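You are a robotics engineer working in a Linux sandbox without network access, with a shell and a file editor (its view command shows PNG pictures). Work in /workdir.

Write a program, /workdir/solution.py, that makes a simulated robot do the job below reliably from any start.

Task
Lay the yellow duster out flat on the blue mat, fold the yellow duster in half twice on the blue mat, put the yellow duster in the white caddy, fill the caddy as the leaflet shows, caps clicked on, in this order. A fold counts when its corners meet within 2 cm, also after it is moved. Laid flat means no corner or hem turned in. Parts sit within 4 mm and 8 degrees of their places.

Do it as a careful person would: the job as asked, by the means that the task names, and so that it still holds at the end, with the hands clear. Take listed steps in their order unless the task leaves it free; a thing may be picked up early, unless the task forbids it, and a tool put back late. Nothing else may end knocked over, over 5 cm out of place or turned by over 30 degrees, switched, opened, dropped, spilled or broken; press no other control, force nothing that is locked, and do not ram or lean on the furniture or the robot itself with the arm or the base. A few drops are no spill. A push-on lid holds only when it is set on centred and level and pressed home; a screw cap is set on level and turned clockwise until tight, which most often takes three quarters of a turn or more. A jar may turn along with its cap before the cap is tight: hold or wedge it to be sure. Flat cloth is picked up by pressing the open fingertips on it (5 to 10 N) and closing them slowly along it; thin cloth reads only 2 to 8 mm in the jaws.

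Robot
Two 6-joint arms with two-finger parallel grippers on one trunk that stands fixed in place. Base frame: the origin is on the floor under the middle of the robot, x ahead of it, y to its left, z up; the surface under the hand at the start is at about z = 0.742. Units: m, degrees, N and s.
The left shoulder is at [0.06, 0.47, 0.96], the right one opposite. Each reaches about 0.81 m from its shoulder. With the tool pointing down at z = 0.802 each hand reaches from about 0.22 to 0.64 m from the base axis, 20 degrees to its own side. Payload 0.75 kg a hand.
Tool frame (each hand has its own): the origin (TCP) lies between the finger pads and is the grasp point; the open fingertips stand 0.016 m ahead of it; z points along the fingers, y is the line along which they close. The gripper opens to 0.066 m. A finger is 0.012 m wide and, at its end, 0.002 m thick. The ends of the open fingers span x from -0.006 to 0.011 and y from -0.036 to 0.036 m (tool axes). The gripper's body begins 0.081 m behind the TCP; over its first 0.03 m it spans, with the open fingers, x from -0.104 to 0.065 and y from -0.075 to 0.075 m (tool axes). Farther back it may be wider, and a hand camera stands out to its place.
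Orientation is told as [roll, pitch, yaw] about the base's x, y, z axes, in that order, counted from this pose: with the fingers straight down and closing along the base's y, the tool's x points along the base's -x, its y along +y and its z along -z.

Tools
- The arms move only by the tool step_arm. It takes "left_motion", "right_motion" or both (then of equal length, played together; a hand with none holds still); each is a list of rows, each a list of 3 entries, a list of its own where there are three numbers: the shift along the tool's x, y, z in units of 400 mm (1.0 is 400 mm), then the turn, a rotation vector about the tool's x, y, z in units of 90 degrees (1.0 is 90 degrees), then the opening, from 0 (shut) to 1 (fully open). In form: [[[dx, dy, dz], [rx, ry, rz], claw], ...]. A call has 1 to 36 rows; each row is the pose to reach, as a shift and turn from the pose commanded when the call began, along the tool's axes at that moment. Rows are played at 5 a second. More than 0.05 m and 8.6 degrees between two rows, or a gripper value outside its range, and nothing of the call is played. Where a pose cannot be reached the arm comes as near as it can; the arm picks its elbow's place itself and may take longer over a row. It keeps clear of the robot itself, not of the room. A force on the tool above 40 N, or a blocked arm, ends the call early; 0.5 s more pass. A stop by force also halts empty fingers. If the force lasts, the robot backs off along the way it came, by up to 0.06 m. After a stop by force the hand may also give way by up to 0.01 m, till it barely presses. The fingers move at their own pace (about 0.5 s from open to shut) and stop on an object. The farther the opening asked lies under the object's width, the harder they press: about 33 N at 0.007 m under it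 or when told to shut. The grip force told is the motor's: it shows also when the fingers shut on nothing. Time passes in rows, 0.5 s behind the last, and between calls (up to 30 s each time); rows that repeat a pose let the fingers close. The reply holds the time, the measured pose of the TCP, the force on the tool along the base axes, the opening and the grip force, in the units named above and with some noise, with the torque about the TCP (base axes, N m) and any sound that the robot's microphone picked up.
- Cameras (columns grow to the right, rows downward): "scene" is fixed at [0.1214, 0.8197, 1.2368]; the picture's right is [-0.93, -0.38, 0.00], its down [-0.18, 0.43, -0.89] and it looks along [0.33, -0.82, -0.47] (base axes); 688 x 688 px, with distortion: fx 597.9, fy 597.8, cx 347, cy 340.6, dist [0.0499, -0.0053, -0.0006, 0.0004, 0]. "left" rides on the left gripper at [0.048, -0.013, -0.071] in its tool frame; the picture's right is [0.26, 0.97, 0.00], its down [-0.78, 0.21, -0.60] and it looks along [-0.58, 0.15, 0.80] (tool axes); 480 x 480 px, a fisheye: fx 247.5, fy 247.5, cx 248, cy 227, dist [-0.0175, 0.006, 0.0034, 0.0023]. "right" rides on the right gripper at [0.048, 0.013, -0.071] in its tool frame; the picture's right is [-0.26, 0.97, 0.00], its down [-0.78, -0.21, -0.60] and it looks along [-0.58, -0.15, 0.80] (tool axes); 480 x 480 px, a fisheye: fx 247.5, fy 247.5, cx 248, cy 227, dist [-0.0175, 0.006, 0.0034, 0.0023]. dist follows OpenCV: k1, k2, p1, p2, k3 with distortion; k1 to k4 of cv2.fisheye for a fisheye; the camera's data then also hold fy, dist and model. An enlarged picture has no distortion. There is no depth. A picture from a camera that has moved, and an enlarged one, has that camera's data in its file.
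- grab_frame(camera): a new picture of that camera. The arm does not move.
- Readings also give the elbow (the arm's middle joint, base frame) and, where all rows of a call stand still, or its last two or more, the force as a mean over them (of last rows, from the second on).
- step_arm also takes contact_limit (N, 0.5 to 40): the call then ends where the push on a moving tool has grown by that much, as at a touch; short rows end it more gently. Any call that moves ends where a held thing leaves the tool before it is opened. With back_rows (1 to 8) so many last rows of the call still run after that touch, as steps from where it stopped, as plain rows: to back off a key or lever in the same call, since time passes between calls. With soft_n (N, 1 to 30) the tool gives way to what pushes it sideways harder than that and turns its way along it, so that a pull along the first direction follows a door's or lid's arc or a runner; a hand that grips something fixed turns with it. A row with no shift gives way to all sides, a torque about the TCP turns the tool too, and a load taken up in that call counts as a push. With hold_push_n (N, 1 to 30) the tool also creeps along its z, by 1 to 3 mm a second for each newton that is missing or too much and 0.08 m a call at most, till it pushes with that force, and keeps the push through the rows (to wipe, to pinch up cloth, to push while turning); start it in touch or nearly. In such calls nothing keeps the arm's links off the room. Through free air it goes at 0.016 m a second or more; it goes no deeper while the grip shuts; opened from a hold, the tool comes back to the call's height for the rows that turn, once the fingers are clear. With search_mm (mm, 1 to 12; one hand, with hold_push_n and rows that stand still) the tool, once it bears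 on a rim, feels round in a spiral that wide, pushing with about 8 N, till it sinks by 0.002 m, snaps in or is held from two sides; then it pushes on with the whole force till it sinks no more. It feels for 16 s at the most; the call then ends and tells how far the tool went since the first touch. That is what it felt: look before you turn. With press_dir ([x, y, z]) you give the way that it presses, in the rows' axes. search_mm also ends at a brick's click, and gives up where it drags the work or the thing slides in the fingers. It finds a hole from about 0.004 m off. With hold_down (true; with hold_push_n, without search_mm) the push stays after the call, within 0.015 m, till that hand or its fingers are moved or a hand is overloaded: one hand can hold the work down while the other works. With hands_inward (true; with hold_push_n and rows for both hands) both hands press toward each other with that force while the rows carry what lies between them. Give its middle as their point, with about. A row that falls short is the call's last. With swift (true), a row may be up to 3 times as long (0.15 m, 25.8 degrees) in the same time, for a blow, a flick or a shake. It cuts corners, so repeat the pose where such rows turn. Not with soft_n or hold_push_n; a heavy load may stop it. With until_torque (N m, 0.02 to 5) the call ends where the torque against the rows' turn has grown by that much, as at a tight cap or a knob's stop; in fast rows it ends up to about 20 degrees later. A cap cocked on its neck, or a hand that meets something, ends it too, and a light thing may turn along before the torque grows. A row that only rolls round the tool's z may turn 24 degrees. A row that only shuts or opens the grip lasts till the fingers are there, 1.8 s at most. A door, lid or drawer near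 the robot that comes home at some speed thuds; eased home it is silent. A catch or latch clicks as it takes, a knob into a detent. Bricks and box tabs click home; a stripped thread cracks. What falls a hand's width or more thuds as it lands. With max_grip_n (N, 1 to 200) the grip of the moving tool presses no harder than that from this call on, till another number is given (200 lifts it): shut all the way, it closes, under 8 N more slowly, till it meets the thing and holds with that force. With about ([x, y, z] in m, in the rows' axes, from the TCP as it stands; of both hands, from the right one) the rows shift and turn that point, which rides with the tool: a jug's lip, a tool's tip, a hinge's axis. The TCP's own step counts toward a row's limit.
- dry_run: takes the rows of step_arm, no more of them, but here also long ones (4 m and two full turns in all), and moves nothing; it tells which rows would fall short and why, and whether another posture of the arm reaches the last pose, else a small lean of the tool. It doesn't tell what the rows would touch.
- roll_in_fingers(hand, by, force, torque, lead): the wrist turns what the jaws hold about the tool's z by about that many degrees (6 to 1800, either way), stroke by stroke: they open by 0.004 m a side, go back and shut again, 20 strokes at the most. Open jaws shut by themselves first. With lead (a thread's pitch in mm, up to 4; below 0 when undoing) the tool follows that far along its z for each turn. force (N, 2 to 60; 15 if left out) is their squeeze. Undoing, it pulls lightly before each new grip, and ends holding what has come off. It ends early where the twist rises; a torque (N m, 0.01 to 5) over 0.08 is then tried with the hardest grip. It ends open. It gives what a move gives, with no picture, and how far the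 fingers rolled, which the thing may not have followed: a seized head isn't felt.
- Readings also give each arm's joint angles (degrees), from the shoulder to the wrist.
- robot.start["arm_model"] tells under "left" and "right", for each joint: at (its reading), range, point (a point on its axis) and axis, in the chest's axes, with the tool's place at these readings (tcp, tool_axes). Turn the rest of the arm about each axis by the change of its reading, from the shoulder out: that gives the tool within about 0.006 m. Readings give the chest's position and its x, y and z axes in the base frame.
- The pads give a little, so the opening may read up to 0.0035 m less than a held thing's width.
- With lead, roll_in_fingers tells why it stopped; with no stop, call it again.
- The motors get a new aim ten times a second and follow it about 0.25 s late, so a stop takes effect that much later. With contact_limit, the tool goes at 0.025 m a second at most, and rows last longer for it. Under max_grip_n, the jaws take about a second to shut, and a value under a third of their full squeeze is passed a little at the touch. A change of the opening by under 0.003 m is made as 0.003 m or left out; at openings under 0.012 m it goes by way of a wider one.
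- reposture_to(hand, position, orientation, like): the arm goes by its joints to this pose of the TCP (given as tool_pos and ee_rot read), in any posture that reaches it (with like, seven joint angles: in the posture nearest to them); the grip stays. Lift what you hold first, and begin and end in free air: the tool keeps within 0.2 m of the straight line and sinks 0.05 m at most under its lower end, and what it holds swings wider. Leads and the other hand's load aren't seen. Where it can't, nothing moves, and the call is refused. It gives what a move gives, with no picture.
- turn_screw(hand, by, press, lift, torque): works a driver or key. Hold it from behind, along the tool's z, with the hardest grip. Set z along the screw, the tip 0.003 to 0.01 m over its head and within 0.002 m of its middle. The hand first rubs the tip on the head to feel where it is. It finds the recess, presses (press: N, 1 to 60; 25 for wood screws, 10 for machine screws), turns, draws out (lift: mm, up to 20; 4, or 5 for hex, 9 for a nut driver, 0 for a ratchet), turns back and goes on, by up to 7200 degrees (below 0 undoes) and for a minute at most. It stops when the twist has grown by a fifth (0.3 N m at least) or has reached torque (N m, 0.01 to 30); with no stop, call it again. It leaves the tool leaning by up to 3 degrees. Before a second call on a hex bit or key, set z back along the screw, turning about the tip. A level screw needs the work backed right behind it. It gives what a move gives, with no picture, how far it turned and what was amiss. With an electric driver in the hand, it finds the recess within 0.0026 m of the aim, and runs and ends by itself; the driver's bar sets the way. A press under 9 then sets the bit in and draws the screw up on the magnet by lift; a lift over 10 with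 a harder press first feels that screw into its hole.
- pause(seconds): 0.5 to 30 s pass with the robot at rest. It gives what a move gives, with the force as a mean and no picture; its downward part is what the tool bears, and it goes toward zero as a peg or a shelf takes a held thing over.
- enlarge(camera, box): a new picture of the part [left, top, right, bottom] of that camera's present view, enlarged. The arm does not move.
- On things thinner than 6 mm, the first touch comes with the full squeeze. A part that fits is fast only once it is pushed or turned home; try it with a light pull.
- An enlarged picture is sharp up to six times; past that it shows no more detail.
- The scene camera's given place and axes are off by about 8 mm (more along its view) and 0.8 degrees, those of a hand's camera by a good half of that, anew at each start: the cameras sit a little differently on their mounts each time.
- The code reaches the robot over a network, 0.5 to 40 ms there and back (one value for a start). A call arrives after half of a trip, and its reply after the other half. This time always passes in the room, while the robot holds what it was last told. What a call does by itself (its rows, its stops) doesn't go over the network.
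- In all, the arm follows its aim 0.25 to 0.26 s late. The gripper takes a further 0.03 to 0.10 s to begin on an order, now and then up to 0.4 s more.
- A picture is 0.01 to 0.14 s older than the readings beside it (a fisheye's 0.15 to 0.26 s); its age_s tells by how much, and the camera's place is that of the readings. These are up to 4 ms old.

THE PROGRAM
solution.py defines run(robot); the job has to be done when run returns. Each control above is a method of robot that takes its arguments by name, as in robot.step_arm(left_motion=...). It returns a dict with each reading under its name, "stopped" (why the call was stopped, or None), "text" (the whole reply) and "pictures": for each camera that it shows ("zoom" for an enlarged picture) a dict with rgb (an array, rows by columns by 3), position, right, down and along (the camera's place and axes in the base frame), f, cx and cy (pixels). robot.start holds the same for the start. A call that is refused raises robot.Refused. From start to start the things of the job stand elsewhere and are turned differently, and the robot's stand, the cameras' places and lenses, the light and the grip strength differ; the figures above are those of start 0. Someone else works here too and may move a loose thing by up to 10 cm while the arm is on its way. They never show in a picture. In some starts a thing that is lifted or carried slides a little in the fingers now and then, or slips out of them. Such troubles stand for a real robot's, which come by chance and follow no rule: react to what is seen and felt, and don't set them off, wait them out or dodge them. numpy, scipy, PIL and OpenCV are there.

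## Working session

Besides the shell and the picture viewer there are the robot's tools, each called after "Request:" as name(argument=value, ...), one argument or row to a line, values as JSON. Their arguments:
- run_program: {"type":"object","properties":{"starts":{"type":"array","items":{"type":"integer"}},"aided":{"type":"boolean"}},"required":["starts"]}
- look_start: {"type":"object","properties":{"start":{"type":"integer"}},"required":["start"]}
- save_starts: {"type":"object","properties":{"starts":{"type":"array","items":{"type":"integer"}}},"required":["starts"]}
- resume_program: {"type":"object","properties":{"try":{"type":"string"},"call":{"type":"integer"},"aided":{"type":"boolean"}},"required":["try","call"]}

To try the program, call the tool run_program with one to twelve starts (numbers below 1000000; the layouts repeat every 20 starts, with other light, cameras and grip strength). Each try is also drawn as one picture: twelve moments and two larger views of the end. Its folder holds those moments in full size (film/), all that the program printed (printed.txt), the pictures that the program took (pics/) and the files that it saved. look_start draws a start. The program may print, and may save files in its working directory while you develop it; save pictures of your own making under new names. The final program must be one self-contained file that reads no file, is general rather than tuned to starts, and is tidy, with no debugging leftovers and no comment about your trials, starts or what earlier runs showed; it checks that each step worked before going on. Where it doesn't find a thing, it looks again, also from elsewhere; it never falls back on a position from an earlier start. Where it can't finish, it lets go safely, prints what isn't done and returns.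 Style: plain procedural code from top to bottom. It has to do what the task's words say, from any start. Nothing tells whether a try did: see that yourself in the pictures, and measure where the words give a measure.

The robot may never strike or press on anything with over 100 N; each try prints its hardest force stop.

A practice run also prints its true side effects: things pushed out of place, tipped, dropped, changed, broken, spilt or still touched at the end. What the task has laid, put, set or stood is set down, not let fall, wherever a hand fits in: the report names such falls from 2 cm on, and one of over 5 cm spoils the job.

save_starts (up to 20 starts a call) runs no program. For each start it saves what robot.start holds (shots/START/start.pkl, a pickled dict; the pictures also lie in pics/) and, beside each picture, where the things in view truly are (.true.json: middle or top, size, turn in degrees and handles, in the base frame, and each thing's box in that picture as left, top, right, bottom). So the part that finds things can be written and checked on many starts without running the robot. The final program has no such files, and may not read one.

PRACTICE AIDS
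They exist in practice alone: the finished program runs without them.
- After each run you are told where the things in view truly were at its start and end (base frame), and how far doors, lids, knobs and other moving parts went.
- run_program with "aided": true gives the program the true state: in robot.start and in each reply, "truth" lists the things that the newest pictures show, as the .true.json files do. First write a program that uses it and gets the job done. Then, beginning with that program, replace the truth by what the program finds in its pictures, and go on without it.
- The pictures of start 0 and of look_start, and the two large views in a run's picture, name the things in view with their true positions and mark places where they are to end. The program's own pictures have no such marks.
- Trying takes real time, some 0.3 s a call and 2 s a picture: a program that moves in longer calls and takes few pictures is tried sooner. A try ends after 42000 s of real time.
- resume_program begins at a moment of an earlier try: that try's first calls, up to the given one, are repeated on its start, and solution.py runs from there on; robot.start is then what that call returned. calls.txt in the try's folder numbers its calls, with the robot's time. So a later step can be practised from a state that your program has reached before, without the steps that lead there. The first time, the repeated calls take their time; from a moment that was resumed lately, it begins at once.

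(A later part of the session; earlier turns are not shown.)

View /workdir/v/a.png

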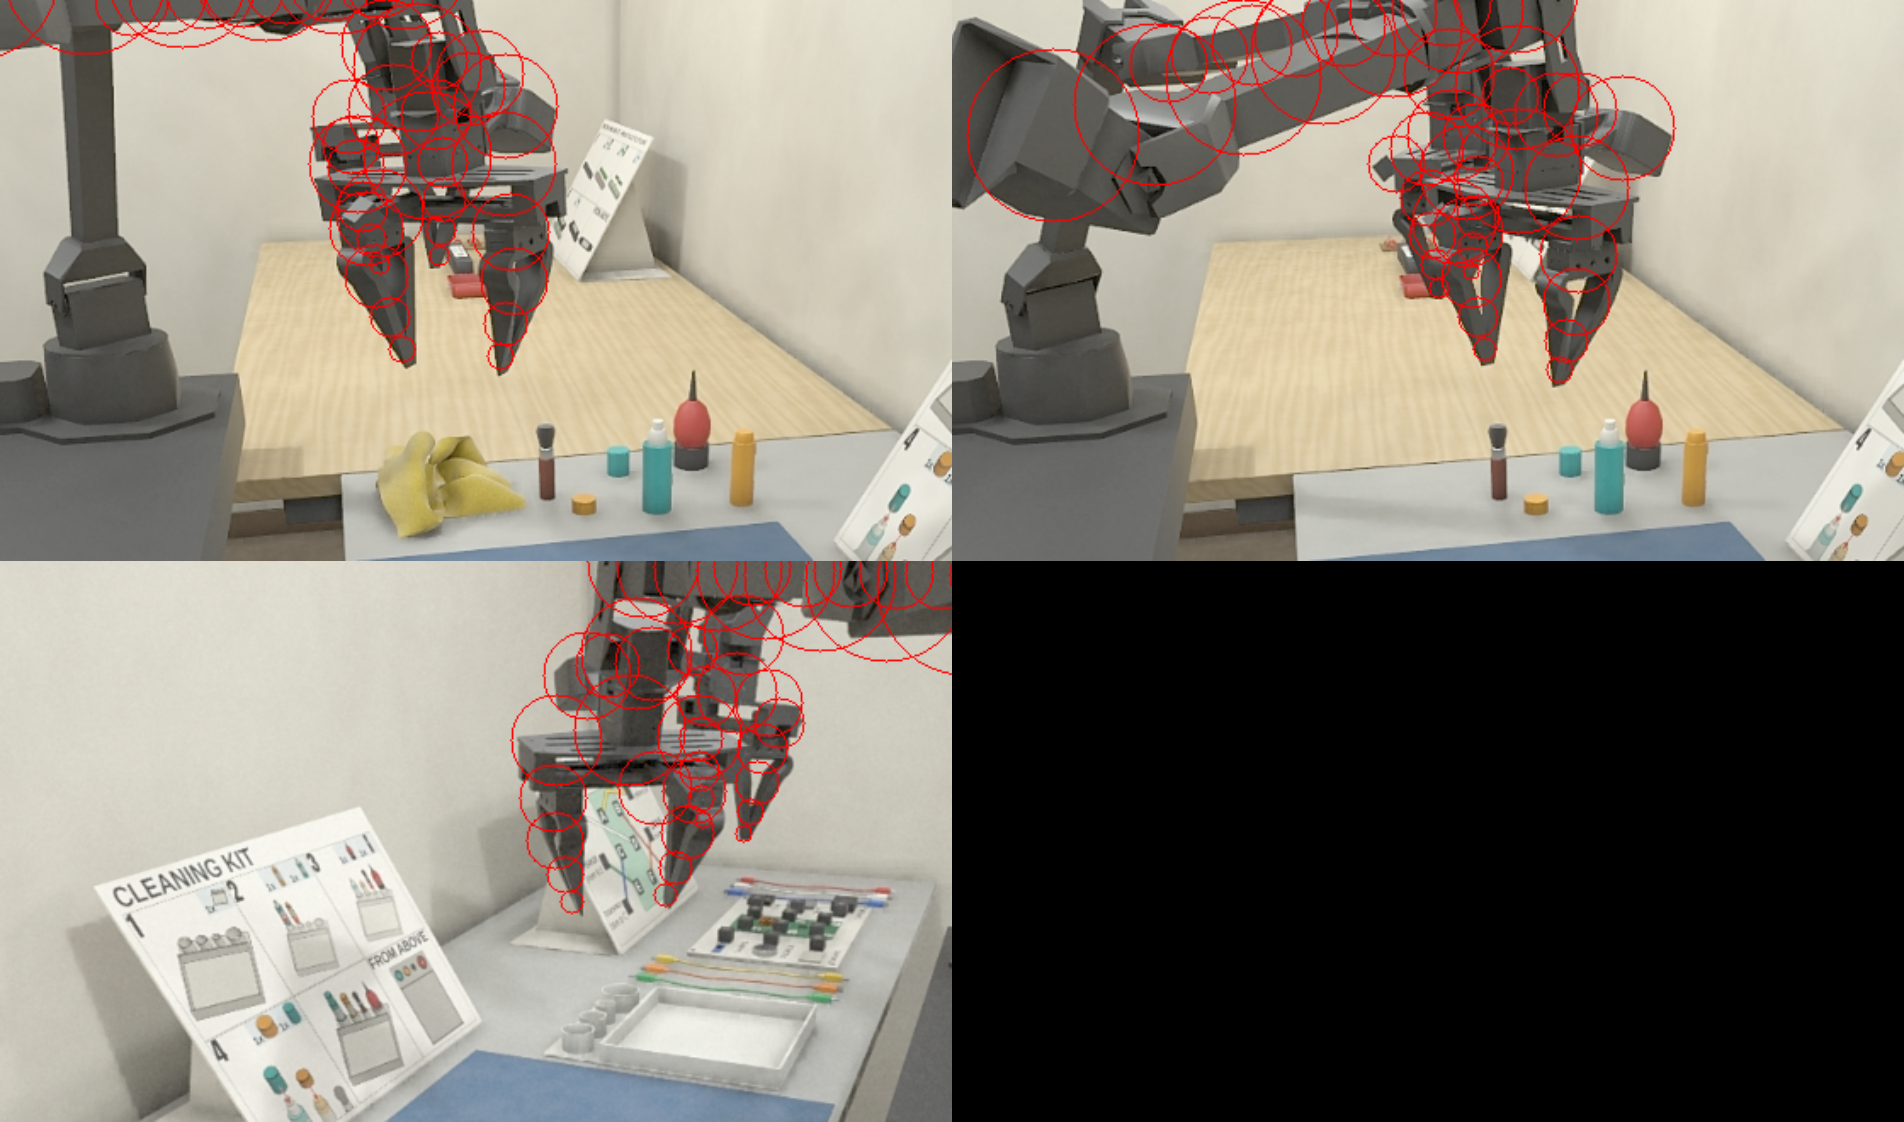

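```bash
cd /workdir && ls && wc -l src/*.py dev/*.py && cat build.py
```

```text
build.py
dev
mont.py
pics
runs
shots
solution.py
src
start0
v
   30 src/a_head.py
  138 src/b_kin.py
  196 src/c_motion.py
  111 src/d_camera.py
  146 src/e_calib.py
   30 src/f_cloth.py
   18 dev/an1.py
   34 dev/an2.py
   22 dev/an3.py
   19 dev/an4.py
   71 dev/an5.py
   71 dev/an6.py
   11 dev/an7.py
   60 dev/cam0.py
   74 dev/devtools.py
   36 dev/e2.py
   29 dev/e3.py
   42 dev/kin0.py
   75 dev/lib0.py
  725 dev/sol.py
 1938 total
import sys, glob
# build.py [experiment.py]: concatenates src/*.py (+ devtools + experiment) into solution.py
code=''.join(open(f).read() for f in sorted(glob.glob('/workdir/src/*.py')))
lib=code+open('/workdir/dev/devtools.py').read()
open('/workdir/dev/sol.py','w').write(lib)
if len(sys.argv)>1: code=lib+'\n'+open(sys.argv[1]).read()+'\ndef run(robot):\n    dev_run(robot, body)\n'
else:
    import re
    code=re.sub(r'(?m)^.*#DBG\n','',code).rstrip()+'\n'
compile(code,'solution.py','exec')
open('/workdir/solution.py','w').write(code)
```

```bash
cd /workdir && cat src/a_head.py src/b_kin.py src/c_motion.py
```

```text
"""Lay out and fold the duster, put it in the caddy, then stand the cleaning kit in the caddy's wells.

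Lengths are in metres and angles in degrees unless a name says otherwise. All poses are true poses in
the base frame: the motion layer makes up for joint offsets, sag and friction.
"""
import cv2
import numpy as np
from scipy import ndimage
from scipy.optimize import least_squares
from scipy.spatial.transform import Rotation

HANDS = ("left", "right")
SIDE = {"left": 1, "right": -1}
OTHER = {"left": "right", "right": "left"}
UP = np.array([0.0, 0.0, 1.0])

MAT_Z = 0.742
TABLE_Z = 0.740
MAT_HALF = np.array([0.218, 0.213])

JAW = 0.066
TIP = np.array([0.0025, 0.0, 0.016])     # middle of the fingertips, tool frame

S = {}                                   # everything that is learnt while the program runs


class GiveUp(Exception):
    """A step cannot be finished."""


# ---------------------------------------------------------------- geometry and kinematics

DOWN = np.diag([-1.0, 1.0, -1.0])
FLANGE = np.array([[0.0, 0.0, 1.0], [0.0, 1.0, 0.0], [-1.0, 0.0, 0.0]])
ARM_SPAN = 0.592                         # farthest shoulder-to-wrist distance that is used


def rotvec(v):
    return cv2.Rodrigues(np.asarray(v, float))[0]


def rotlog(R):
    return Rotation.from_matrix(R).as_rotvec()


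def turn_z(deg):
    return rotvec([0, 0, np.radians(deg)])


def unit(v):
    v = np.asarray(v, float)
    return v / (np.linalg.norm(v, axis=-1, keepdims=True) + 1e-12)


def norm(v):
    return np.linalg.norm(v, axis=-1)


def wrap(deg, period=360):
    return (deg + period / 2) % period - period / 2


def angle_of(v):
    return np.degrees(np.arctan2(v[1], v[0]))


def direction(deg):
    return np.array([np.cos(np.radians(deg)), np.sin(np.radians(deg))])


def at_height(xy, z):
    return np.array([xy[0], xy[1], z])


def facing(heading, tilt=0.0, twist=0.0):
    """Tool axes with the fingers leaning by tilt toward heading; without twist they close level, across it."""
    return turn_z(heading) @ rotvec([0, -np.radians(tilt), 0]) @ turn_z(twist) @ DOWN


def bearing(hand, p):
    return angle_of(np.asarray(p)[:2] - S["shoulder"][hand][:2])


def forward(hand, q):
    """TCP, tool axes and the joints' axes and points for six joint angles (radians)."""
    s = -SIDE[hand]
    shoulder = S["shoulder"][hand]
    R1 = rotvec([0, 0, s * q[0]])
    R2 = R1 @ rotvec([0, q[1], 0])
    R3 = R2 @ rotvec([0, q[2] - np.pi / 2, 0])
    R5 = R3 @ rotvec([s * q[3], 0, 0]) @ rotvec([0, q[4], 0])
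    elbow = shoulder + R2 @ [0.06, 0, 0.3]
    wrist = elbow + 0.3 * R3[:, 0]
    R = R5 @ rotvec([s * q[5], 0, 0]) @ FLANGE
    return wrist + 0.2 * R[:, 2], R, (R1[:, 1], R5[:, 1], elbow, wrist)


def inverse(hand, p, R, near=None):
    """Joint angles (radians) for a tool pose, in the wrist posture nearest to near."""
    s = -SIDE[hand]
    w = p - 0.2 * R[:, 2] - S["shoulder"][hand]
    yaw, out, d = np.arctan2(w[1], w[0]), np.hypot(w[0], w[1]), norm(w)
    upper, lower, crank = np.hypot(0.06, 0.3), 0.3, np.arctan2(0.06, 0.3)
    at_shoulder = np.arccos(np.clip((upper ** 2 + d ** 2 - lower ** 2) / (2 * upper * d), -1, 1))
    at_elbow = np.arccos(np.clip((upper ** 2 + lower ** 2 - d ** 2) / (2 * upper * lower), -1, 1))
    q2, q3 = np.arctan2(out, w[2]) - at_shoulder - crank, np.pi - at_elbow + crank
    M = (rotvec([0, 0, yaw]) @ rotvec([0, q2 + q3 - np.pi / 2, 0])).T @ R @ FLANGE.T
    roll, pitch = np.arctan2(M[1, 0], -M[2, 0]), np.arccos(np.clip(M[0, 0], -1, 1))
    twist = np.arctan2(M[0, 1], M[0, 2])
    both = wrap(np.array([[s * yaw, q2, q3, s * roll, pitch, s * twist],
                          [s * yaw, q2, q3, s * roll + np.pi, -pitch, s * twist + np.pi]]), 2 * np.pi)
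    return both[np.argmin(np.abs(both[:, 3] - (0 if near is None else near[3])))]


def reachable(hand, p, R, margin=0.0):
    d = norm(p - 0.2 * R[:, 2] - S["shoulder"][hand])
    q = np.degrees(inverse(hand, p, R))
    return 0.16 < d < ARM_SPAN - margin and 12 < q[4] < 120 and abs(q[5]) < 165 and abs(q[3]) < 80


def least_tilt(hand, points, heading, most=45, margin=0.012, least=0):
    """The smallest lean toward heading with which the hand reaches all the points, or None."""
    for tilt in np.arange(least, most + 0.1, 2.5):
        if all(reachable(hand, p, facing(heading, tilt), margin) for p in points):
            return tilt
    return None


def sag(hand, q):
    """How far gravity pulls each joint off its command (radians)."""
    p, R, (hinge, wrist_hinge, elbow, wrist) = forward(hand, q)
    shoulder = S["shoulder"][hand]
    loads = [(7.8, (shoulder + elbow) / 2), (6.9, (elbow + wrist) / 2), (8.8, wrist + 0.07 * R[:, 2] - 0.01 * R[:, 0])]

    def torque(axis, point, first):
        return sum(w * (axis[1] * (c - point)[0] - axis[0] * (c - point)[1]) for w, c in loads[first:])

    return np.radians([0, 0.14 * torque(hinge, shoulder, 0), 0.165 * torque(hinge, elbow, 1), 0,
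                       0.5 * torque(wrist_hinge, wrist, 2), 0])


def hand_balls(p, R, opening):
    """Balls (x, y, z, radius) that fill out a hand."""
    half = opening / 2
    local = np.array([[0.002, half + 0.003, 0.008, 0.009], [0.002, half + 0.009, -0.012, 0.014], [0.0, half + 0.016, -0.036, 0.021],
                      [0.0, half + 0.018, -0.064, 0.024], [0.0, 0.05, -0.10, 0.032]])
    local = np.vstack([local, local * [1, -1, 1, 1],
                       [[0.05, 0, -0.082, 0.026], [0, 0, -0.105, 0.04], [0, 0, -0.15, 0.04], [0, 0, -0.2, 0.04],
                        [-0.05, 0, -0.135, 0.025], [-0.088, 0, -0.122, 0.036]]])
    return np.c_[p + local[:, :3] @ R.T, local[:, 3]]


def arm_balls(hand, p, R, opening):
    elbow, wrist = forward(hand, inverse(hand, p, R))[2][2:]
    return np.vstack([hand_balls(p, R, opening), np.c_[np.linspace(elbow, wrist, 7), np.full(7, 0.04)]])


def gap(balls, others):
    """The least distance between two sets of balls."""
    if not len(others):
        return 1.0
    return (norm(balls[:, None, :3] - others[None, :, :3]) - balls[:, None, 3] - others[None, :, 3]).min()


def arms_gap(left, right):
    return gap(arm_balls("left", *left), arm_balls("right", *right))


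# ---------------------------------------------------------------- motion

FRICTION = np.radians([0.27, 0.63, 0.5, 0.15, 0.14, 0.36])      # how far a moving joint trails its command


def begin(robot):
    start = robot.start
    chest = np.array(start["chest position"])
    S.clear()
    S.update(robot=robot, shoulder={}, offset={}, mount={}, mount_read={}, command={}, aim={}, lead={}, trim={},
             joints={}, sounds=[], scene_fix=np.zeros(6))
    for hand in HANDS:
        S["shoulder"][hand] = np.round(chest, 2) + [0.06, 0.47 * SIDE[hand], 0]
        S["offset"][hand] = np.zeros(6)
        S["lead"][hand] = np.zeros(6)
        S["trim"][hand] = np.zeros(6)
    take_readings(start)
    for hand in HANDS:
        p, R = read_pose(hand)
        picture = start["pictures"][hand]
        S["mount_read"][hand] = (R.T @ (picture["position"] - p), R.T @ camera_axes(picture))
        S["mount"][hand] = np.zeros(6)
        S["aim"][hand] = (p, R, min(start[hand + "_grip_width"], JAW))
        lose_track(hand)


def read_pose(hand):
    reply = S["reply"]
    R = Rotation.from_euler("xyz", reply[hand + "_ee_rot"], degrees=True).as_matrix() @ DOWN
    return np.array(reply[hand + "_tool_pos"]), R


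def take_readings(reply):
    S["reply"] = reply
    for hand in HANDS:
        told = np.radians(np.delete(reply[hand + "_joint angles"], 2))
        S["joints"][hand] = inverse(hand, *read_pose(hand), told)


def pose(hand):
    """Where the TCP truly is, and its axes."""
    return forward(hand, S["joints"][hand] + S["offset"][hand])[:2]


def width(hand):
    return S["reply"][hand + "_grip_width"]


def tcp_for(tips, R):
    """The TCP that puts the middle of the fingertips at tips."""
    return np.asarray(tips, float) - R @ TIP


def command_for(hand, q):
    """The pose to command so that the motors come to the angles q."""
    return forward(hand, q - sag(hand, q) + FRICTION * S["lead"][hand] + S["trim"][hand])[:2]


def lose_track(hand, opening=None):
    """After a move that the robot ended or steered by itself, go on from where the hand is."""
    S["aim"][hand] = (*pose(hand), S["aim"][hand][2] if opening is None else opening)
    S["lead"][hand] = np.zeros(6)
    S["trim"][hand] = np.zeros(6)
    S["command"][hand] = command_for(hand, S["joints"][hand])


def find_track(hand):
    """In free air, command a pose outright, so that the commanded pose is known again."""
    p, R = command_for(hand, S["joints"][hand])
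    try:
        reply = S["robot"].reposture_to(hand=hand, position=p.tolist(), like=S["reply"][hand + "_joint angles"],
                                        orientation=Rotation.from_matrix(R @ DOWN).as_euler("xyz", degrees=True).tolist())
    except S["robot"].Refused:
        return
    take_readings(reply)
    S["command"][hand] = (p, R)


def send(rows, **options):
    """Play commanded poses (position, axes, opening), as many for each hand. Returns why it stopped, or None."""
    count = len(next(iter(rows.values())))
    size = int(np.ceil(count / np.ceil(count / 36)))
    for first in range(0, count, size):
        motions = {}
        for hand, poses in rows.items():
            p0, R0 = S["command"][hand]
            motions[hand + "_motion"] = [
                [(R0.T @ (p - p0) / 0.4).tolist(), (rotlog(R0.T @ R) / (np.pi / 2)).tolist(),
                 float(np.clip(opening / JAW, 0, 1))] for p, R, opening in poses[first:first + size]]
        reply = S["robot"].step_arm(**motions, **options)
        take_readings(reply)
        for hand, poses in rows.items():
            S["command"][hand] = poses[first:first + size][-1][:2]
            if reply["stopped"] or "hold_push_n" in options or "soft_n" in options:
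                lose_track(hand, poses[first:first + size][-1][2])
        if reply["stopped"]:
            return reply["stopped"]
    return None


def follow(paths, hold=0, **options):
    """Move through true poses, one a row, and then rest for hold rows."""
    rows = {}
    for hand, path in paths.items():
        before = inverse(hand, *S["aim"][hand][:2], S["joints"][hand])
        last = S["command"][hand]
        rows[hand] = []
        for p, R, opening in path:
            q = inverse(hand, p, R, before)
            S["lead"][hand] = np.clip(S["lead"][hand] + (q - before) / np.radians(0.12), -1, 1)
            S["trim"][hand] = S["trim"][hand] * np.exp(-np.abs(q - before).max() / np.radians(25))
            rows[hand].append((*command_for(hand, q - S["offset"][hand]), opening))
            before = q
        S["aim"][hand] = path[-1]
    rows = split_long_rows(rows, 3 if options.get("swift") else 1)
    return send({hand: r + [r[-1]] * hold for hand, r in rows.items()}, **options)


def blend(a, b, t):
    return a[0] + (b[0] - a[0]) * t, a[1] @ rotvec(rotlog(a[1].T @ b[1]) * t), a[2] + (b[2] - a[2]) * t


def stride(a, b, step, turn):
    return max(norm(b[0] - a[0]) / step, np.degrees(norm(rotlog(a[1].T @ b[1]))) / turn)


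def split_long_rows(rows, scale):
    last = {hand: (*S["command"][hand], r[0][2]) for hand, r in rows.items()}
    out = {hand: [] for hand in rows}
    for i in range(len(next(iter(rows.values())))):
        parts = int(max(stride(last[h], rows[h][i], 0.0495 * scale, 8.5 * scale) for h in rows)) + 1
        for hand in rows:
            out[hand] += [blend(last[hand], rows[hand][i], k / parts) for k in range(1, parts + 1)]
            last[hand] = rows[hand][i]
    return out


def move(goals, step=0.042, turn=7.2, hold=0, **options):
    """Move hands along straight lines through waypoints (position, axes, opening); None keeps a value."""
    ways = {}
    for hand, points in goals.items():
        ways[hand] = [S["aim"][hand]]
        for point in points if isinstance(points, list) else [points]:
            point = tuple(point) + (None,) * (3 - len(point))
            ways[hand].append(tuple(old if new is None else new for old, new in zip(ways[hand][-1], point)))
    legs = max(len(way) for way in ways.values()) - 1
    for way in ways.values():
        way += [way[-1]] * (legs + 1 - len(way))
    lengths = [max(max(stride(w[i], w[i + 1], step, turn), abs(w[i + 1][2] - w[i][2]) / 0.03, 1e-3)
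                   for w in ways.values()) for i in range(legs)]
    ends = np.cumsum([0] + lengths)
    count = int(np.ceil(ends[-1] + (1.0 if ends[-1] > 1 else 0)))
    pace = np.minimum(1, np.minimum(np.arange(count) + 0.7, (count - np.arange(count) - 0.5) / 1.3))
    marks = np.interp(np.cumsum(pace) / pace.sum() * ends[-1], ends, np.arange(legs + 1))
    paths = {hand: [blend(way[min(int(m), legs - 1)], way[min(int(m), legs - 1) + 1], m - min(int(m), legs - 1))
                    for m in marks] for hand, way in ways.items()}
    return follow(paths, hold, **options)


def set_jaws(openings, rows=1, hold=0, **options):
    """Open or shut the fingers over so many rows while the arms hold their commands."""
    poses = {}
    for hand, opening in openings.items():
        p, R, before = S["aim"][hand]
        poses[hand] = [(*S["command"][hand], o) for o in list(np.linspace(before, opening, rows + 1)[1:]) + [opening] * hold]
        S["aim"][hand] = (p, R, opening)
    return send(poses, **options)


def miss(hand):
    """From where the TCP is to where it should be."""
    return S["aim"][hand][0] - pose(hand)[0]


def settle(hands, tolerance=0.001, tries=3):
    """Take out what sag and friction have left of the error, in free air."""
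    for _ in range(tries):
        rows = {}
        for hand in hands:
            p, R, opening = S["aim"][hand]
            if norm(miss(hand)) < tolerance and norm(rotlog(R.T @ pose(hand)[1])) < np.radians(0.7):
                continue
            q = inverse(hand, p, R, S["joints"][hand]) - S["offset"][hand]
            error = np.clip(q - S["joints"][hand], -0.04, 0.04)
            for j in np.flatnonzero(np.abs(error) > np.radians(0.05)):
                if error[j] * S["lead"][hand][j] > 0:
                    S["trim"][hand][j] += error[j]
                else:
                    S["trim"][hand][j] += 0.5 * error[j]
                    S["lead"][hand][j] = 0.7 * np.sign(error[j])
            rows[hand] = [(*command_for(hand, q), opening)]
        if not rows:
            return
        send(split_long_rows(rows, 1))
```

```bash
cd /workdir && cat src/d_camera.py src/e_calib.py src/f_cloth.py
```

```text
# ---------------------------------------------------------------- cameras


def camera_axes(picture):
    u, _, v = np.linalg.svd(np.array([picture["right"], picture["down"], picture["along"]]).T)
    return u @ v


def place_view(view):
    """Give a view the true place and axes of its camera."""
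    name = view["camera"]
    if name == "scene":
        view["p"] = view["position"] + S["scene_fix"][:3]
        view["R"] = rotvec(S["scene_fix"][3:]) @ camera_axes(view)
    else:
        view["tool"] = forward(name, view["q"] + S["offset"][name])[:2]
        p, R = mount_pose(name, S["mount"][name])
        view["p"], view["R"] = view["tool"][0] + view["tool"][1] @ p, view["tool"][1] @ R
    return view


def mount_pose(hand, fix):
    p, R = S["mount_read"][hand]
    return p + fix[:3], rotvec(fix[3:]) @ R


def look(camera, box=None):
    """A new picture, or an enlarged part of one, with its camera's true pose."""
    if box is None:
        view = dict(S["robot"].grab_frame(camera=camera)["pictures"][camera])
    else:
        view = dict(S["robot"].enlarge(camera=camera, box=[int(b) for b in box])["pictures"]["zoom"])
    view["camera"] = camera
    if camera != "scene":
        p, R = S["mount_read"][camera]
        tool_axes = camera_axes(view) @ R.T
        view["q"] = inverse(camera, view["position"] - tool_axes @ p, tool_axes, S["joints"][camera])
        view["width"] = width(camera)
    return place_view(view)


def camera_rays(view, pixels):
    """Unit rays in the camera's own axes."""
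    d = (np.asarray(pixels, float).reshape(-1, 2) - [view["cx"], view["cy"]]) / [view["f"], view.get("fy", view["f"])]
    if view.get("model") == "fisheye":
        k, r = view["dist"], np.maximum(norm(d), 1e-9)
        t = r
        for _ in range(8):
            t = r / (1 + t ** 2 * (k[0] + t ** 2 * (k[1] + t ** 2 * (k[2] + t ** 2 * k[3]))))
        return np.c_[d * (np.sin(t) / r)[:, None], np.cos(t)]
    if "dist" in view and len(d):
        d = cv2.undistortPoints(d[:, None], np.eye(3), np.asarray(view["dist"], float))[:, 0]
    return unit(np.c_[d, np.ones(len(d))])


def camera_pixels(view, X):
    """Pixels of points given in the camera's own axes."""
    if view.get("model") == "fisheye":
        k, r = view["dist"], np.maximum(np.hypot(X[..., 0], X[..., 1]), 1e-9)
        t = np.minimum(np.arctan2(r, X[..., 2]), 1.5)
        s = t * (1 + t ** 2 * (k[0] + t ** 2 * (k[1] + t ** 2 * (k[2] + t ** 2 * k[3])))) / r
        x, y = X[..., 0] * s, X[..., 1] * s
    else:
        depth = np.maximum(X[..., 2], 1e-3)
        x, y = np.clip(X[..., 0] / depth, -2, 2), np.clip(X[..., 1] / depth, -2, 2)
        if "dist" in view:
            k, r2 = view["dist"], x * x + y * y
            s = 1 + r2 * (k[0] + r2 * (k[1] + r2 * k[4]))
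            x, y = x * s + 2 * k[2] * x * y + k[3] * (r2 + 2 * x * x), y * s + k[2] * (r2 + 2 * y * y) + 2 * k[3] * x * y
    return np.stack([x * view["f"] + view["cx"], y * view.get("fy", view["f"]) + view["cy"]], -1)


def project(view, points):
    return camera_pixels(view, (np.asarray(points, float) - view["p"]) @ view["R"])


def rays(view, pixels):
    return camera_rays(view, pixels) @ view["R"].T


def on_plane(view, pixels, z):
    d = rays(view, pixels)
    return view["p"] + d * ((z - view["p"][2]) / np.minimum(d[:, 2], -1e-3))[:, None]


def sample(image, pixels, outside=0):
    """Values of an image at an (n, m, 2) array of pixels."""
    pixels = pixels.astype(np.float32)
    return cv2.remap(image, pixels[..., 0], pixels[..., 1], cv2.INTER_LINEAR, borderValue=(outside,) * 3)


def hsv(view):
    """Hue in degrees, saturation from 0 to 1 and value from 0 to 255."""
    if "hsv" not in view:
        view["hsv"] = cv2.split(cv2.cvtColor(cv2.GaussianBlur(view["rgb"].astype(np.float32), (0, 0), 0.8), cv2.COLOR_RGB2HSV))
    return view["hsv"]


def disc(radius):
    return cv2.getStructuringElement(cv2.MORPH_ELLIPSE, (2 * radius + 1, 2 * radius + 1))


def tidy(mask, radius=1):
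    return cv2.morphologyEx(mask.astype(np.uint8), cv2.MORPH_OPEN, disc(radius))


def mat_mask(view):
    h, s, v = hsv(view)
    return tidy((h > 196) & (h < 244) & (s > 0.27) & (v > 45))


# ---------------------------------------------------------------- calibration on the mat's edges and the fingers

FINGER_EDGES = np.array([[[7.53, 2.14, 16.08], [11.29, 23.25, -14.0]],      # outline of a finger, from its pad (mm)
                         [[7.53, 1.21, 16.08], [-3.01, 1.21, 16.08]],
                         [[-3.01, 1.21, 16.08], [-17.84, 5.47, -24.0]]]) / 1000

# Offset from the mat's middle (outward to the hand's own side), height, heading off the arm's line, tilt, twist.
CALIBRATION_POSES = [(-0.13, 0.14, 1.05, 0, 5, 0), (-0.05, 0.16, 0.98, -15, 15, -50), (-0.06, 0.13, 0.91, 15, 25, -10),
                     (-0.14, 0.13, 0.92, 0, 0, 45), (-0.12, 0.20, 1.02, -20, 20, 85), (-0.16, 0.15, 1.06, 20, -12, 20),
                     (-0.10, 0.13, 0.95, 10, 35, 30)]


def mat_border(view):
    """Sub-pixel points of the mat's outline: those against the table, and those against something dark."""
    mask = mat_mask(view)
    outlines = [c[:, 0] for c in cv2.findContours(mask, cv2.RETR_EXTERNAL, cv2.CHAIN_APPROX_NONE)[0] if cv2.contourArea(c) > 600]
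    if not outlines:
        return np.zeros((0, 2)), np.zeros((0, 2))
    points = np.vstack(outlines)[::2]
    gy, gx = np.gradient(cv2.GaussianBlur(mask.astype(np.float32), (0, 0), 2.5))
    outward = -unit(np.c_[gx[points[:, 1], points[:, 0]], gy[points[:, 1], points[:, 0]]])
    steps = np.arange(-4, 4.6, 0.5)
    profile = sample(view["rgb"].astype(np.float32), points[:, None] + outward[:, None] * steps[:, None])
    inner, outer = profile[:, :2].mean(1), profile[:, -2:].mean(1)
    found = []
    for channel, keep in ((0, (outer[:, 0] > inner[:, 0] + 35) & (np.ptp(outer, axis=1) < 0.25 * outer.max(1))),
                          (2, outer[:, 2] < 0.6 * inner[:, 2])):
        share = np.clip((profile[keep, :, channel] - inner[keep, channel, None]) / (outer - inner)[keep, channel, None], 0, 1)
        found.append(points[keep] + outward[keep] * (steps[-1] + 0.25 - share.sum(1) * 0.5)[:, None])
    return found


def mat_corners(mat, inset=0.0):
    signs = np.array([[-1, -1], [1, -1], [1, 1], [-1, 1]])
    return np.c_[mat[:2] + (signs * (MAT_HALF - inset)) @ turn_z(mat[2])[:2, :2].T, np.full(4, MAT_Z)]


def off_segments(directions, starts, ends):
    """Signed angle from each ray to the nearest of some segments, all as seen from the origin."""
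    a, b = unit(starts), unit(ends)
    n = unit(np.cross(a, b))
    across = directions @ n.T
    beyond = np.maximum(0, np.maximum(-directions @ np.cross(n, a).T, directions @ np.cross(n, b).T))
    gap = np.hypot(across, beyond)
    pick = np.arange(len(gap)), gap.argmin(1)
    return gap[pick] * np.sign(across[pick])


def off_mat(view, mat):
    corners = mat_corners(mat) - view["p"]
    return off_segments(view["border"] @ view["R"].T, corners, np.roll(corners, -1, 0)) * 250


def finger_edges(opening):
    edges = FINGER_EDGES + [0, opening / 2, 0]
    return np.concatenate([edges, edges * [1, -1, 1]])


def off_fingers(hand, directions):
    p, R = mount_pose(hand, S["mount"][hand])
    edges = finger_edges(JAW) - p
    return off_segments(directions @ R.T, edges[:, 0], edges[:, 1]) * 250


def thin_out(points, most):
    return points[::int(np.ceil(max(len(points), 1) / most))]


def find_mat(views):
    """The mat's middle and turn, roughly, from cameras that are not calibrated yet."""
    blue = np.vstack([on_plane(v, thin_out(np.argwhere(mat_mask(v))[:, ::-1], 3000), MAT_Z) for v in views])
    blue = blue[(blue[:, 0] > 0.15) & (blue[:, 0] < 0.95) & (np.abs(blue[:, 1]) < 0.5)]
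    if len(blue) < 300:
        return None
    return np.r_[np.percentile(blue[:, :2], [2, 98], axis=0).mean(0), 0.0]


def fit_calibration(views):
    """Fit joint offsets, camera mounts and the mat's place. Returns the share of the mat's edge points that fit."""
    fingers = {hand: [np.zeros((0, 3))] for hand in HANDS}
    for view in views:
        table_side, dark_side = mat_border(view)
        view["border"] = camera_rays(view, thin_out(table_side, 90))
        if view["camera"] in HANDS:
            seen = camera_rays(view, dark_side)
            p, R = S["mount_read"][view["camera"]]
            tips = unit(np.array([[0.003, JAW / 2, 0.016], [0.003, -JAW / 2, 0.016]]) - p) @ R
            fingers[view["camera"]].append(seen[(seen @ tips.T).max(1) > np.cos(0.27)])
    fingers = {hand: thin_out(np.vstack(f), 150) for hand, f in fingers.items()}
    arm_spread = [0.02] * 6 + [0.005] * 3 + [0.006] * 3
    spread = np.array(arm_spread * 2 + [0.007] * 3 + [0.01] * 3 + [0.05, 0.05, 1.0])
    guess = np.r_[np.zeros(30), S["mat"]]

    def apply(x):
        x = guess + x * spread
        for i, hand in enumerate(HANDS):
            S["offset"][hand], S["mount"][hand] = x[12 * i:12 * i + 6], x[12 * i + 6:12 * i + 12]
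        S["scene_fix"], S["mat"] = x[24:30], x[30:]
        return np.concatenate([off_mat(place_view(v), S["mat"]) for v in views])

    def errors(x, scale, finger_weight):
        e = np.concatenate([apply(x)] + [finger_weight * off_fingers(h, fingers[h]) for h in HANDS])
        return np.r_[np.sign(e) * scale * np.sqrt(np.log1p((e / scale) ** 2)), x * max(1.5, scale)]

    x = np.zeros(33)
    for scale, finger_weight in ((12, 0), (3, 0.3), (1.5, 0.7), (1, 1)):
        x = least_squares(errors, x, args=(scale, finger_weight), max_nfev=8, ftol=1e-4).x
    return np.mean(np.abs(apply(x)) < 1.5)


def rest_pose(hand):
    p = np.array([0.33, 0.40 * SIDE[hand], 1.05])
    return p, facing(bearing(hand, p)), JAW


def calibrate():
    """Learn how the arms and the cameras differ from what they report, and where the mat lies."""
    lifted = {h: [(at_height(pose(h)[0], max(pose(h)[0][2], 1.0)), None, JAW)] for h in HANDS}
    middle = np.array([0.5, 0.0, 0.0])
    for hand in HANDS:
        find_track(hand)
    views = []
    for attempt in range(3):
        for i, (dx, dy, z, swing, tilt, twist) in enumerate(CALIBRATION_POSES):
            goals = {}
            for hand in HANDS:
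                p = np.array([middle[0] + dx - 0.02 * attempt, middle[1] + SIDE[hand] * dy, z])
                R = facing(bearing(hand, p) + SIDE[hand] * swing, tilt, SIDE[hand] * twist)
                while not reachable(hand, p, R, 0.02):
                    p = p - 0.01 * at_height(direction(bearing(hand, p)), 0)
                goals[hand] = lifted.pop(hand, []) + [(p, R, JAW)]
            move(goals, hold=1)
            views += [look(hand) for hand in HANDS]
            if i == 0:
                views.append(look("scene"))
                found = find_mat(views)
                middle = middle if found is None else found
        S["mat"] = find_mat(views)
        if S["mat"] is not None and fit_calibration(views) > 0.75:
            for hand in HANDS:
                p, R, opening = S["aim"][hand]
                S["aim"][hand] = (*forward(hand, inverse(hand, p, R) + S["offset"][hand])[:2], opening)
            return
    raise GiveUp("the blue mat was not found")


# ---------------------------------------------------------------- handling the duster


def cloth_mask(view):
    h, s, v = hsv(view)
    return tidy((h > 41) & (h < 66) & (s > 0.45) & (v > 35))


def survey_pose(hand, centre=None):
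    centre = S["mat"] if centre is None else centre
    p = np.array([centre[0] - 0.06, centre[1] + SIDE[hand] * 0.13, 1.03])
    R = facing(bearing(hand, p) + SIDE[hand] * 10, 0)
    while not reachable(hand, p, R, 0.01):
        p = p - 0.01 * at_height(direction(bearing(hand, p)), 0)
    return p, R, JAW


def pinch(grips, surface=MAT_Z, press=0.005):
    """Press the fingertips down at (place, axes, opening) and draw them together. Returns the widths."""
    hands = list(grips)
    move({h: (tcp_for(at_height(xy, surface + 0.07), R), R, opening) for h, (xy, R, opening) in grips.items()})
    move({h: (tcp_for(at_height(xy, surface + 0.015), R),) for h, (xy, R, _) in grips.items()})
    settle(hands, 0.003, 1)
    move({h: (tcp_for(at_height(xy, surface - press), R),) for h, (xy, R, _) in grips.items()}, step=0.008, hold=1)
    dbg('pressed', *[(h, (miss(h) * 1000).round(1), S['reply'][h + '_force']) for h in hands])  #DBG
    set_jaws({h: 0.0 for h in hands}, rows=6, hold=1)
    dbg('pinched', *[(h, width(h), S['reply'][h + '_grip_force']) for h in hands])  #DBG
    return {h: width(h) for h in hands}
```

```bash
cd /workdir && cat dev/devtools.py dev/e3.py; ls runs; ls runs/005_start9
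```

```text
# ================= development only =================
import os, pickle, time, json, traceback
np.set_printoptions(precision=4, suppress=True, linewidth=170)
DEV = dict(log=[], t0=time.time(), n=0)
def dbg(*a):
    with open('dbg.txt', 'a') as f:
        print('[%d %.0fs]' % (DEV['n'], S['reply']['t'] if 'reply' in S else 0), *a, file=f)
def start_no():
    return int(os.getcwd().split('start')[-1].split('_')[0])
class Spy:
    def __init__(s, robot): s.r = robot; s.start = robot.start; s.Refused = robot.Refused
    def __getattr__(s, name):
        def call(**kw):
            r = getattr(s.r, name)(**kw)
            DEV['n'] += 1
            if r.get('truth'): DEV['truth'] = {**DEV.get('truth', {}), **{t['name'] + ('2' if t['name'] == 'white caddy' and 'centre' in t else ''): t for t in r['truth']}}
            e = {k: v for k, v in r.items() if k not in ('pictures',)}
            e.update(n=DEV['n'], wall=time.time() - DEV['t0'], call=name, kw=kw, aim=dict(S.get('aim', {})), command=dict(S.get('command', {})))
            DEV['log'].append(e)
            if r.get('stopped'): dbg('STOP', r['stopped'])
            for k in r:
                if 'sound' in k or 'heard' in k: dbg('SOUND', k, r[k])
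            return r
        return call
def truth(name): return DEV['truth'][name]
_look = look
def look(camera, box=None):
    v = _look(camera, box)
    v['n'] = DEV['n']
    DEV['log'][-1]['view'] = {k: x for k, x in v.items() if k != 'rgb'}
    DEV['log'][-1]['view']['_live'] = v if 'mat' not in S else None
    return v
def state(): return {k: v for k, v in S.items() if k != 'robot'}
def checkpoint(name):
    pickle.dump((DEV['n'], state()), open('ck_%s.pkl' % name, 'wb')); dbg('CHECKPOINT', name, DEV['n'])
def restore(robot, path):
    n, st = pickle.load(open(path, 'rb')); S.clear(); S.update(st); S['robot'] = robot; DEV['n'] = n
def dev_run(robot, body):
    spy = Spy(robot)
    DEV['truth'] = {t['name'] + ('2' if t['name'] == 'white caddy' and 'centre' in t else ''): t for t in robot.start.get('truth') or []}
    try: body(spy)
    except Exception:
        dbg(traceback.format_exc()); print(traceback.format_exc()[-400:])
    finally:
        for e in DEV['log']:
            if 'view' in e:
                live = e['view'].pop('_live')
                if live is not None: e['view'].update(p=live['p'], R=live['R'])
        dbg('wall', round(time.time() - DEV['t0']))
        pickle.dump((DEV['log'], state()), open('log.pkl', 'wb'))
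def to_mine(p):
    t = truth('blue mat')['top']; p = np.array(p, float)
    return (p - [t[0], t[1], 0]) @ turn_z(S['mat'][2]).T + [S['mat'][0], S['mat'][1], 0]
def true_corners(): return to_mine(truth('yellow duster')['own_corners'])
def tcloth(tag=''):
    d = truth('yellow duster'); dbg(tag, 'open', d['lies_open'], 'top', d['top_z'], true_corners().round(3).tolist())
def load_run(name):
    import glob
    d = glob.glob('/workdir/runs/' + name)[0]
    log, st = pickle.load(open(d + '/log.pkl', 'rb')); S.clear(); S.update(st)
    files = [f for f in sorted(glob.glob(d + '/pics/*.png'), key=lambda f: int(os.path.basename(f).split('_')[0])) if not os.path.basename(f).startswith('000')]
    es = [e for e in log if 'view' in e]
    files = files[len(files) - len(es):] if len(files) > len(es) else files
    for e, f in zip(es, files): e['view']['file'] = f; e['view']['truth'] = e.get('truth')
    return log, [e['view'] for e in es]
def img(v):
    if 'rgb' not in v: v['rgb'] = cv2.imread(v['file'])[..., ::-1].copy()
    return v
def grid(ims, cols, out='/workdir/v/a.png'):
    h = max(i.shape[0] for i in ims); w = max(i.shape[1] for i in ims)
    ims = [np.pad(i, ((0, h - i.shape[0]), (0, w - i.shape[1]), (0, 0))) for i in ims]
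    while len(ims) % cols: ims.append(ims[0] * 0)
    cv2.imwrite(out, np.vstack([np.hstack(ims[i:i + cols]) for i in range(0, len(ims), cols)])[..., ::-1])
def survey():
    move({h:survey_pose(h) for h in HANDS},hold=1)
    vs=[look(h) for h in HANDS]+[look('scene')]
    tcloth('survey'); return vs
def tool(h,pts,least=0):
    hd=bearing(h,pts[-1]); t=least_tilt(h,pts,hd,60,least=least)
    return facing(hd,60 if t is None else t)
def drag(h,length,a,b):
    pa=at_height(a,MAT_Z+length+0.03); pb=at_height(b,MAT_Z+0.025)
    Ra=tool(h,[pa],20); Rb=tool(h,[pb],10)
    move({h:[(at_height(pose(h)[0],pa[2]),tool(h,[at_height(pose(h)[0],pa[2])],20)),(pa,Ra)]},hold=4)
    look('scene'); look(OTHER[h]); tcloth('hang'); dbg('w',width(h),pose(h)[0])
    move({h:(pb,Rb)},step=0.03)
    set_jaws({h:0.04}); move({h:(pb+[0,0,0.1],)})
def body(robot):
    begin(robot); calibrate(); checkpoint('cal'); m=S['mat']
    dbg('mat',S['mat'],truth('blue mat')['top'])
    c=to_mine(truth('yellow duster')['centre'])
    move({'right':survey_pose('right'),'left':(at_height(c,0.98),facing(bearing('left',c)))},hold=1); look('left')
    pinch({'left':(c,facing(bearing('left',c)),JAW)},0.755,0)
    drag('left',0.33,m[:2]+[0.1,0.1],m[:2]+[-0.17,-0.12])
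    survey(); checkpoint('first')
    C=true_corners(); k=np.argmax(norm(C[:,:2]-(m[:2]+[-0.17,-0.12]))); cen=to_mine(truth('yellow duster')['centre'])
    g=C[k,:2]+0.025*unit(cen[:2]-C[k,:2])
    move({'right':rest_pose('right')})
    pinch({'left':(g,tool('left',[at_height(g,0.76)]),0.04)})
    move({'right':survey_pose('right')})
    drag('left',0.42,m[:2]+[0.13,0.14],m[:2]+[-0.19,-0.15])
    survey(); checkpoint('second')
002_start0
003_start0
003_start1
003_start4
003_start8
004_start0
004_start14
004_start3
005_start0
005_start2
005_start4
005_start9
calls.txt
ck_cal.pkl
ck_first.pkl
ck_second.pkl
dbg.txt
film
film.png
log.pkl
pics
printed.txt
solution.py
```

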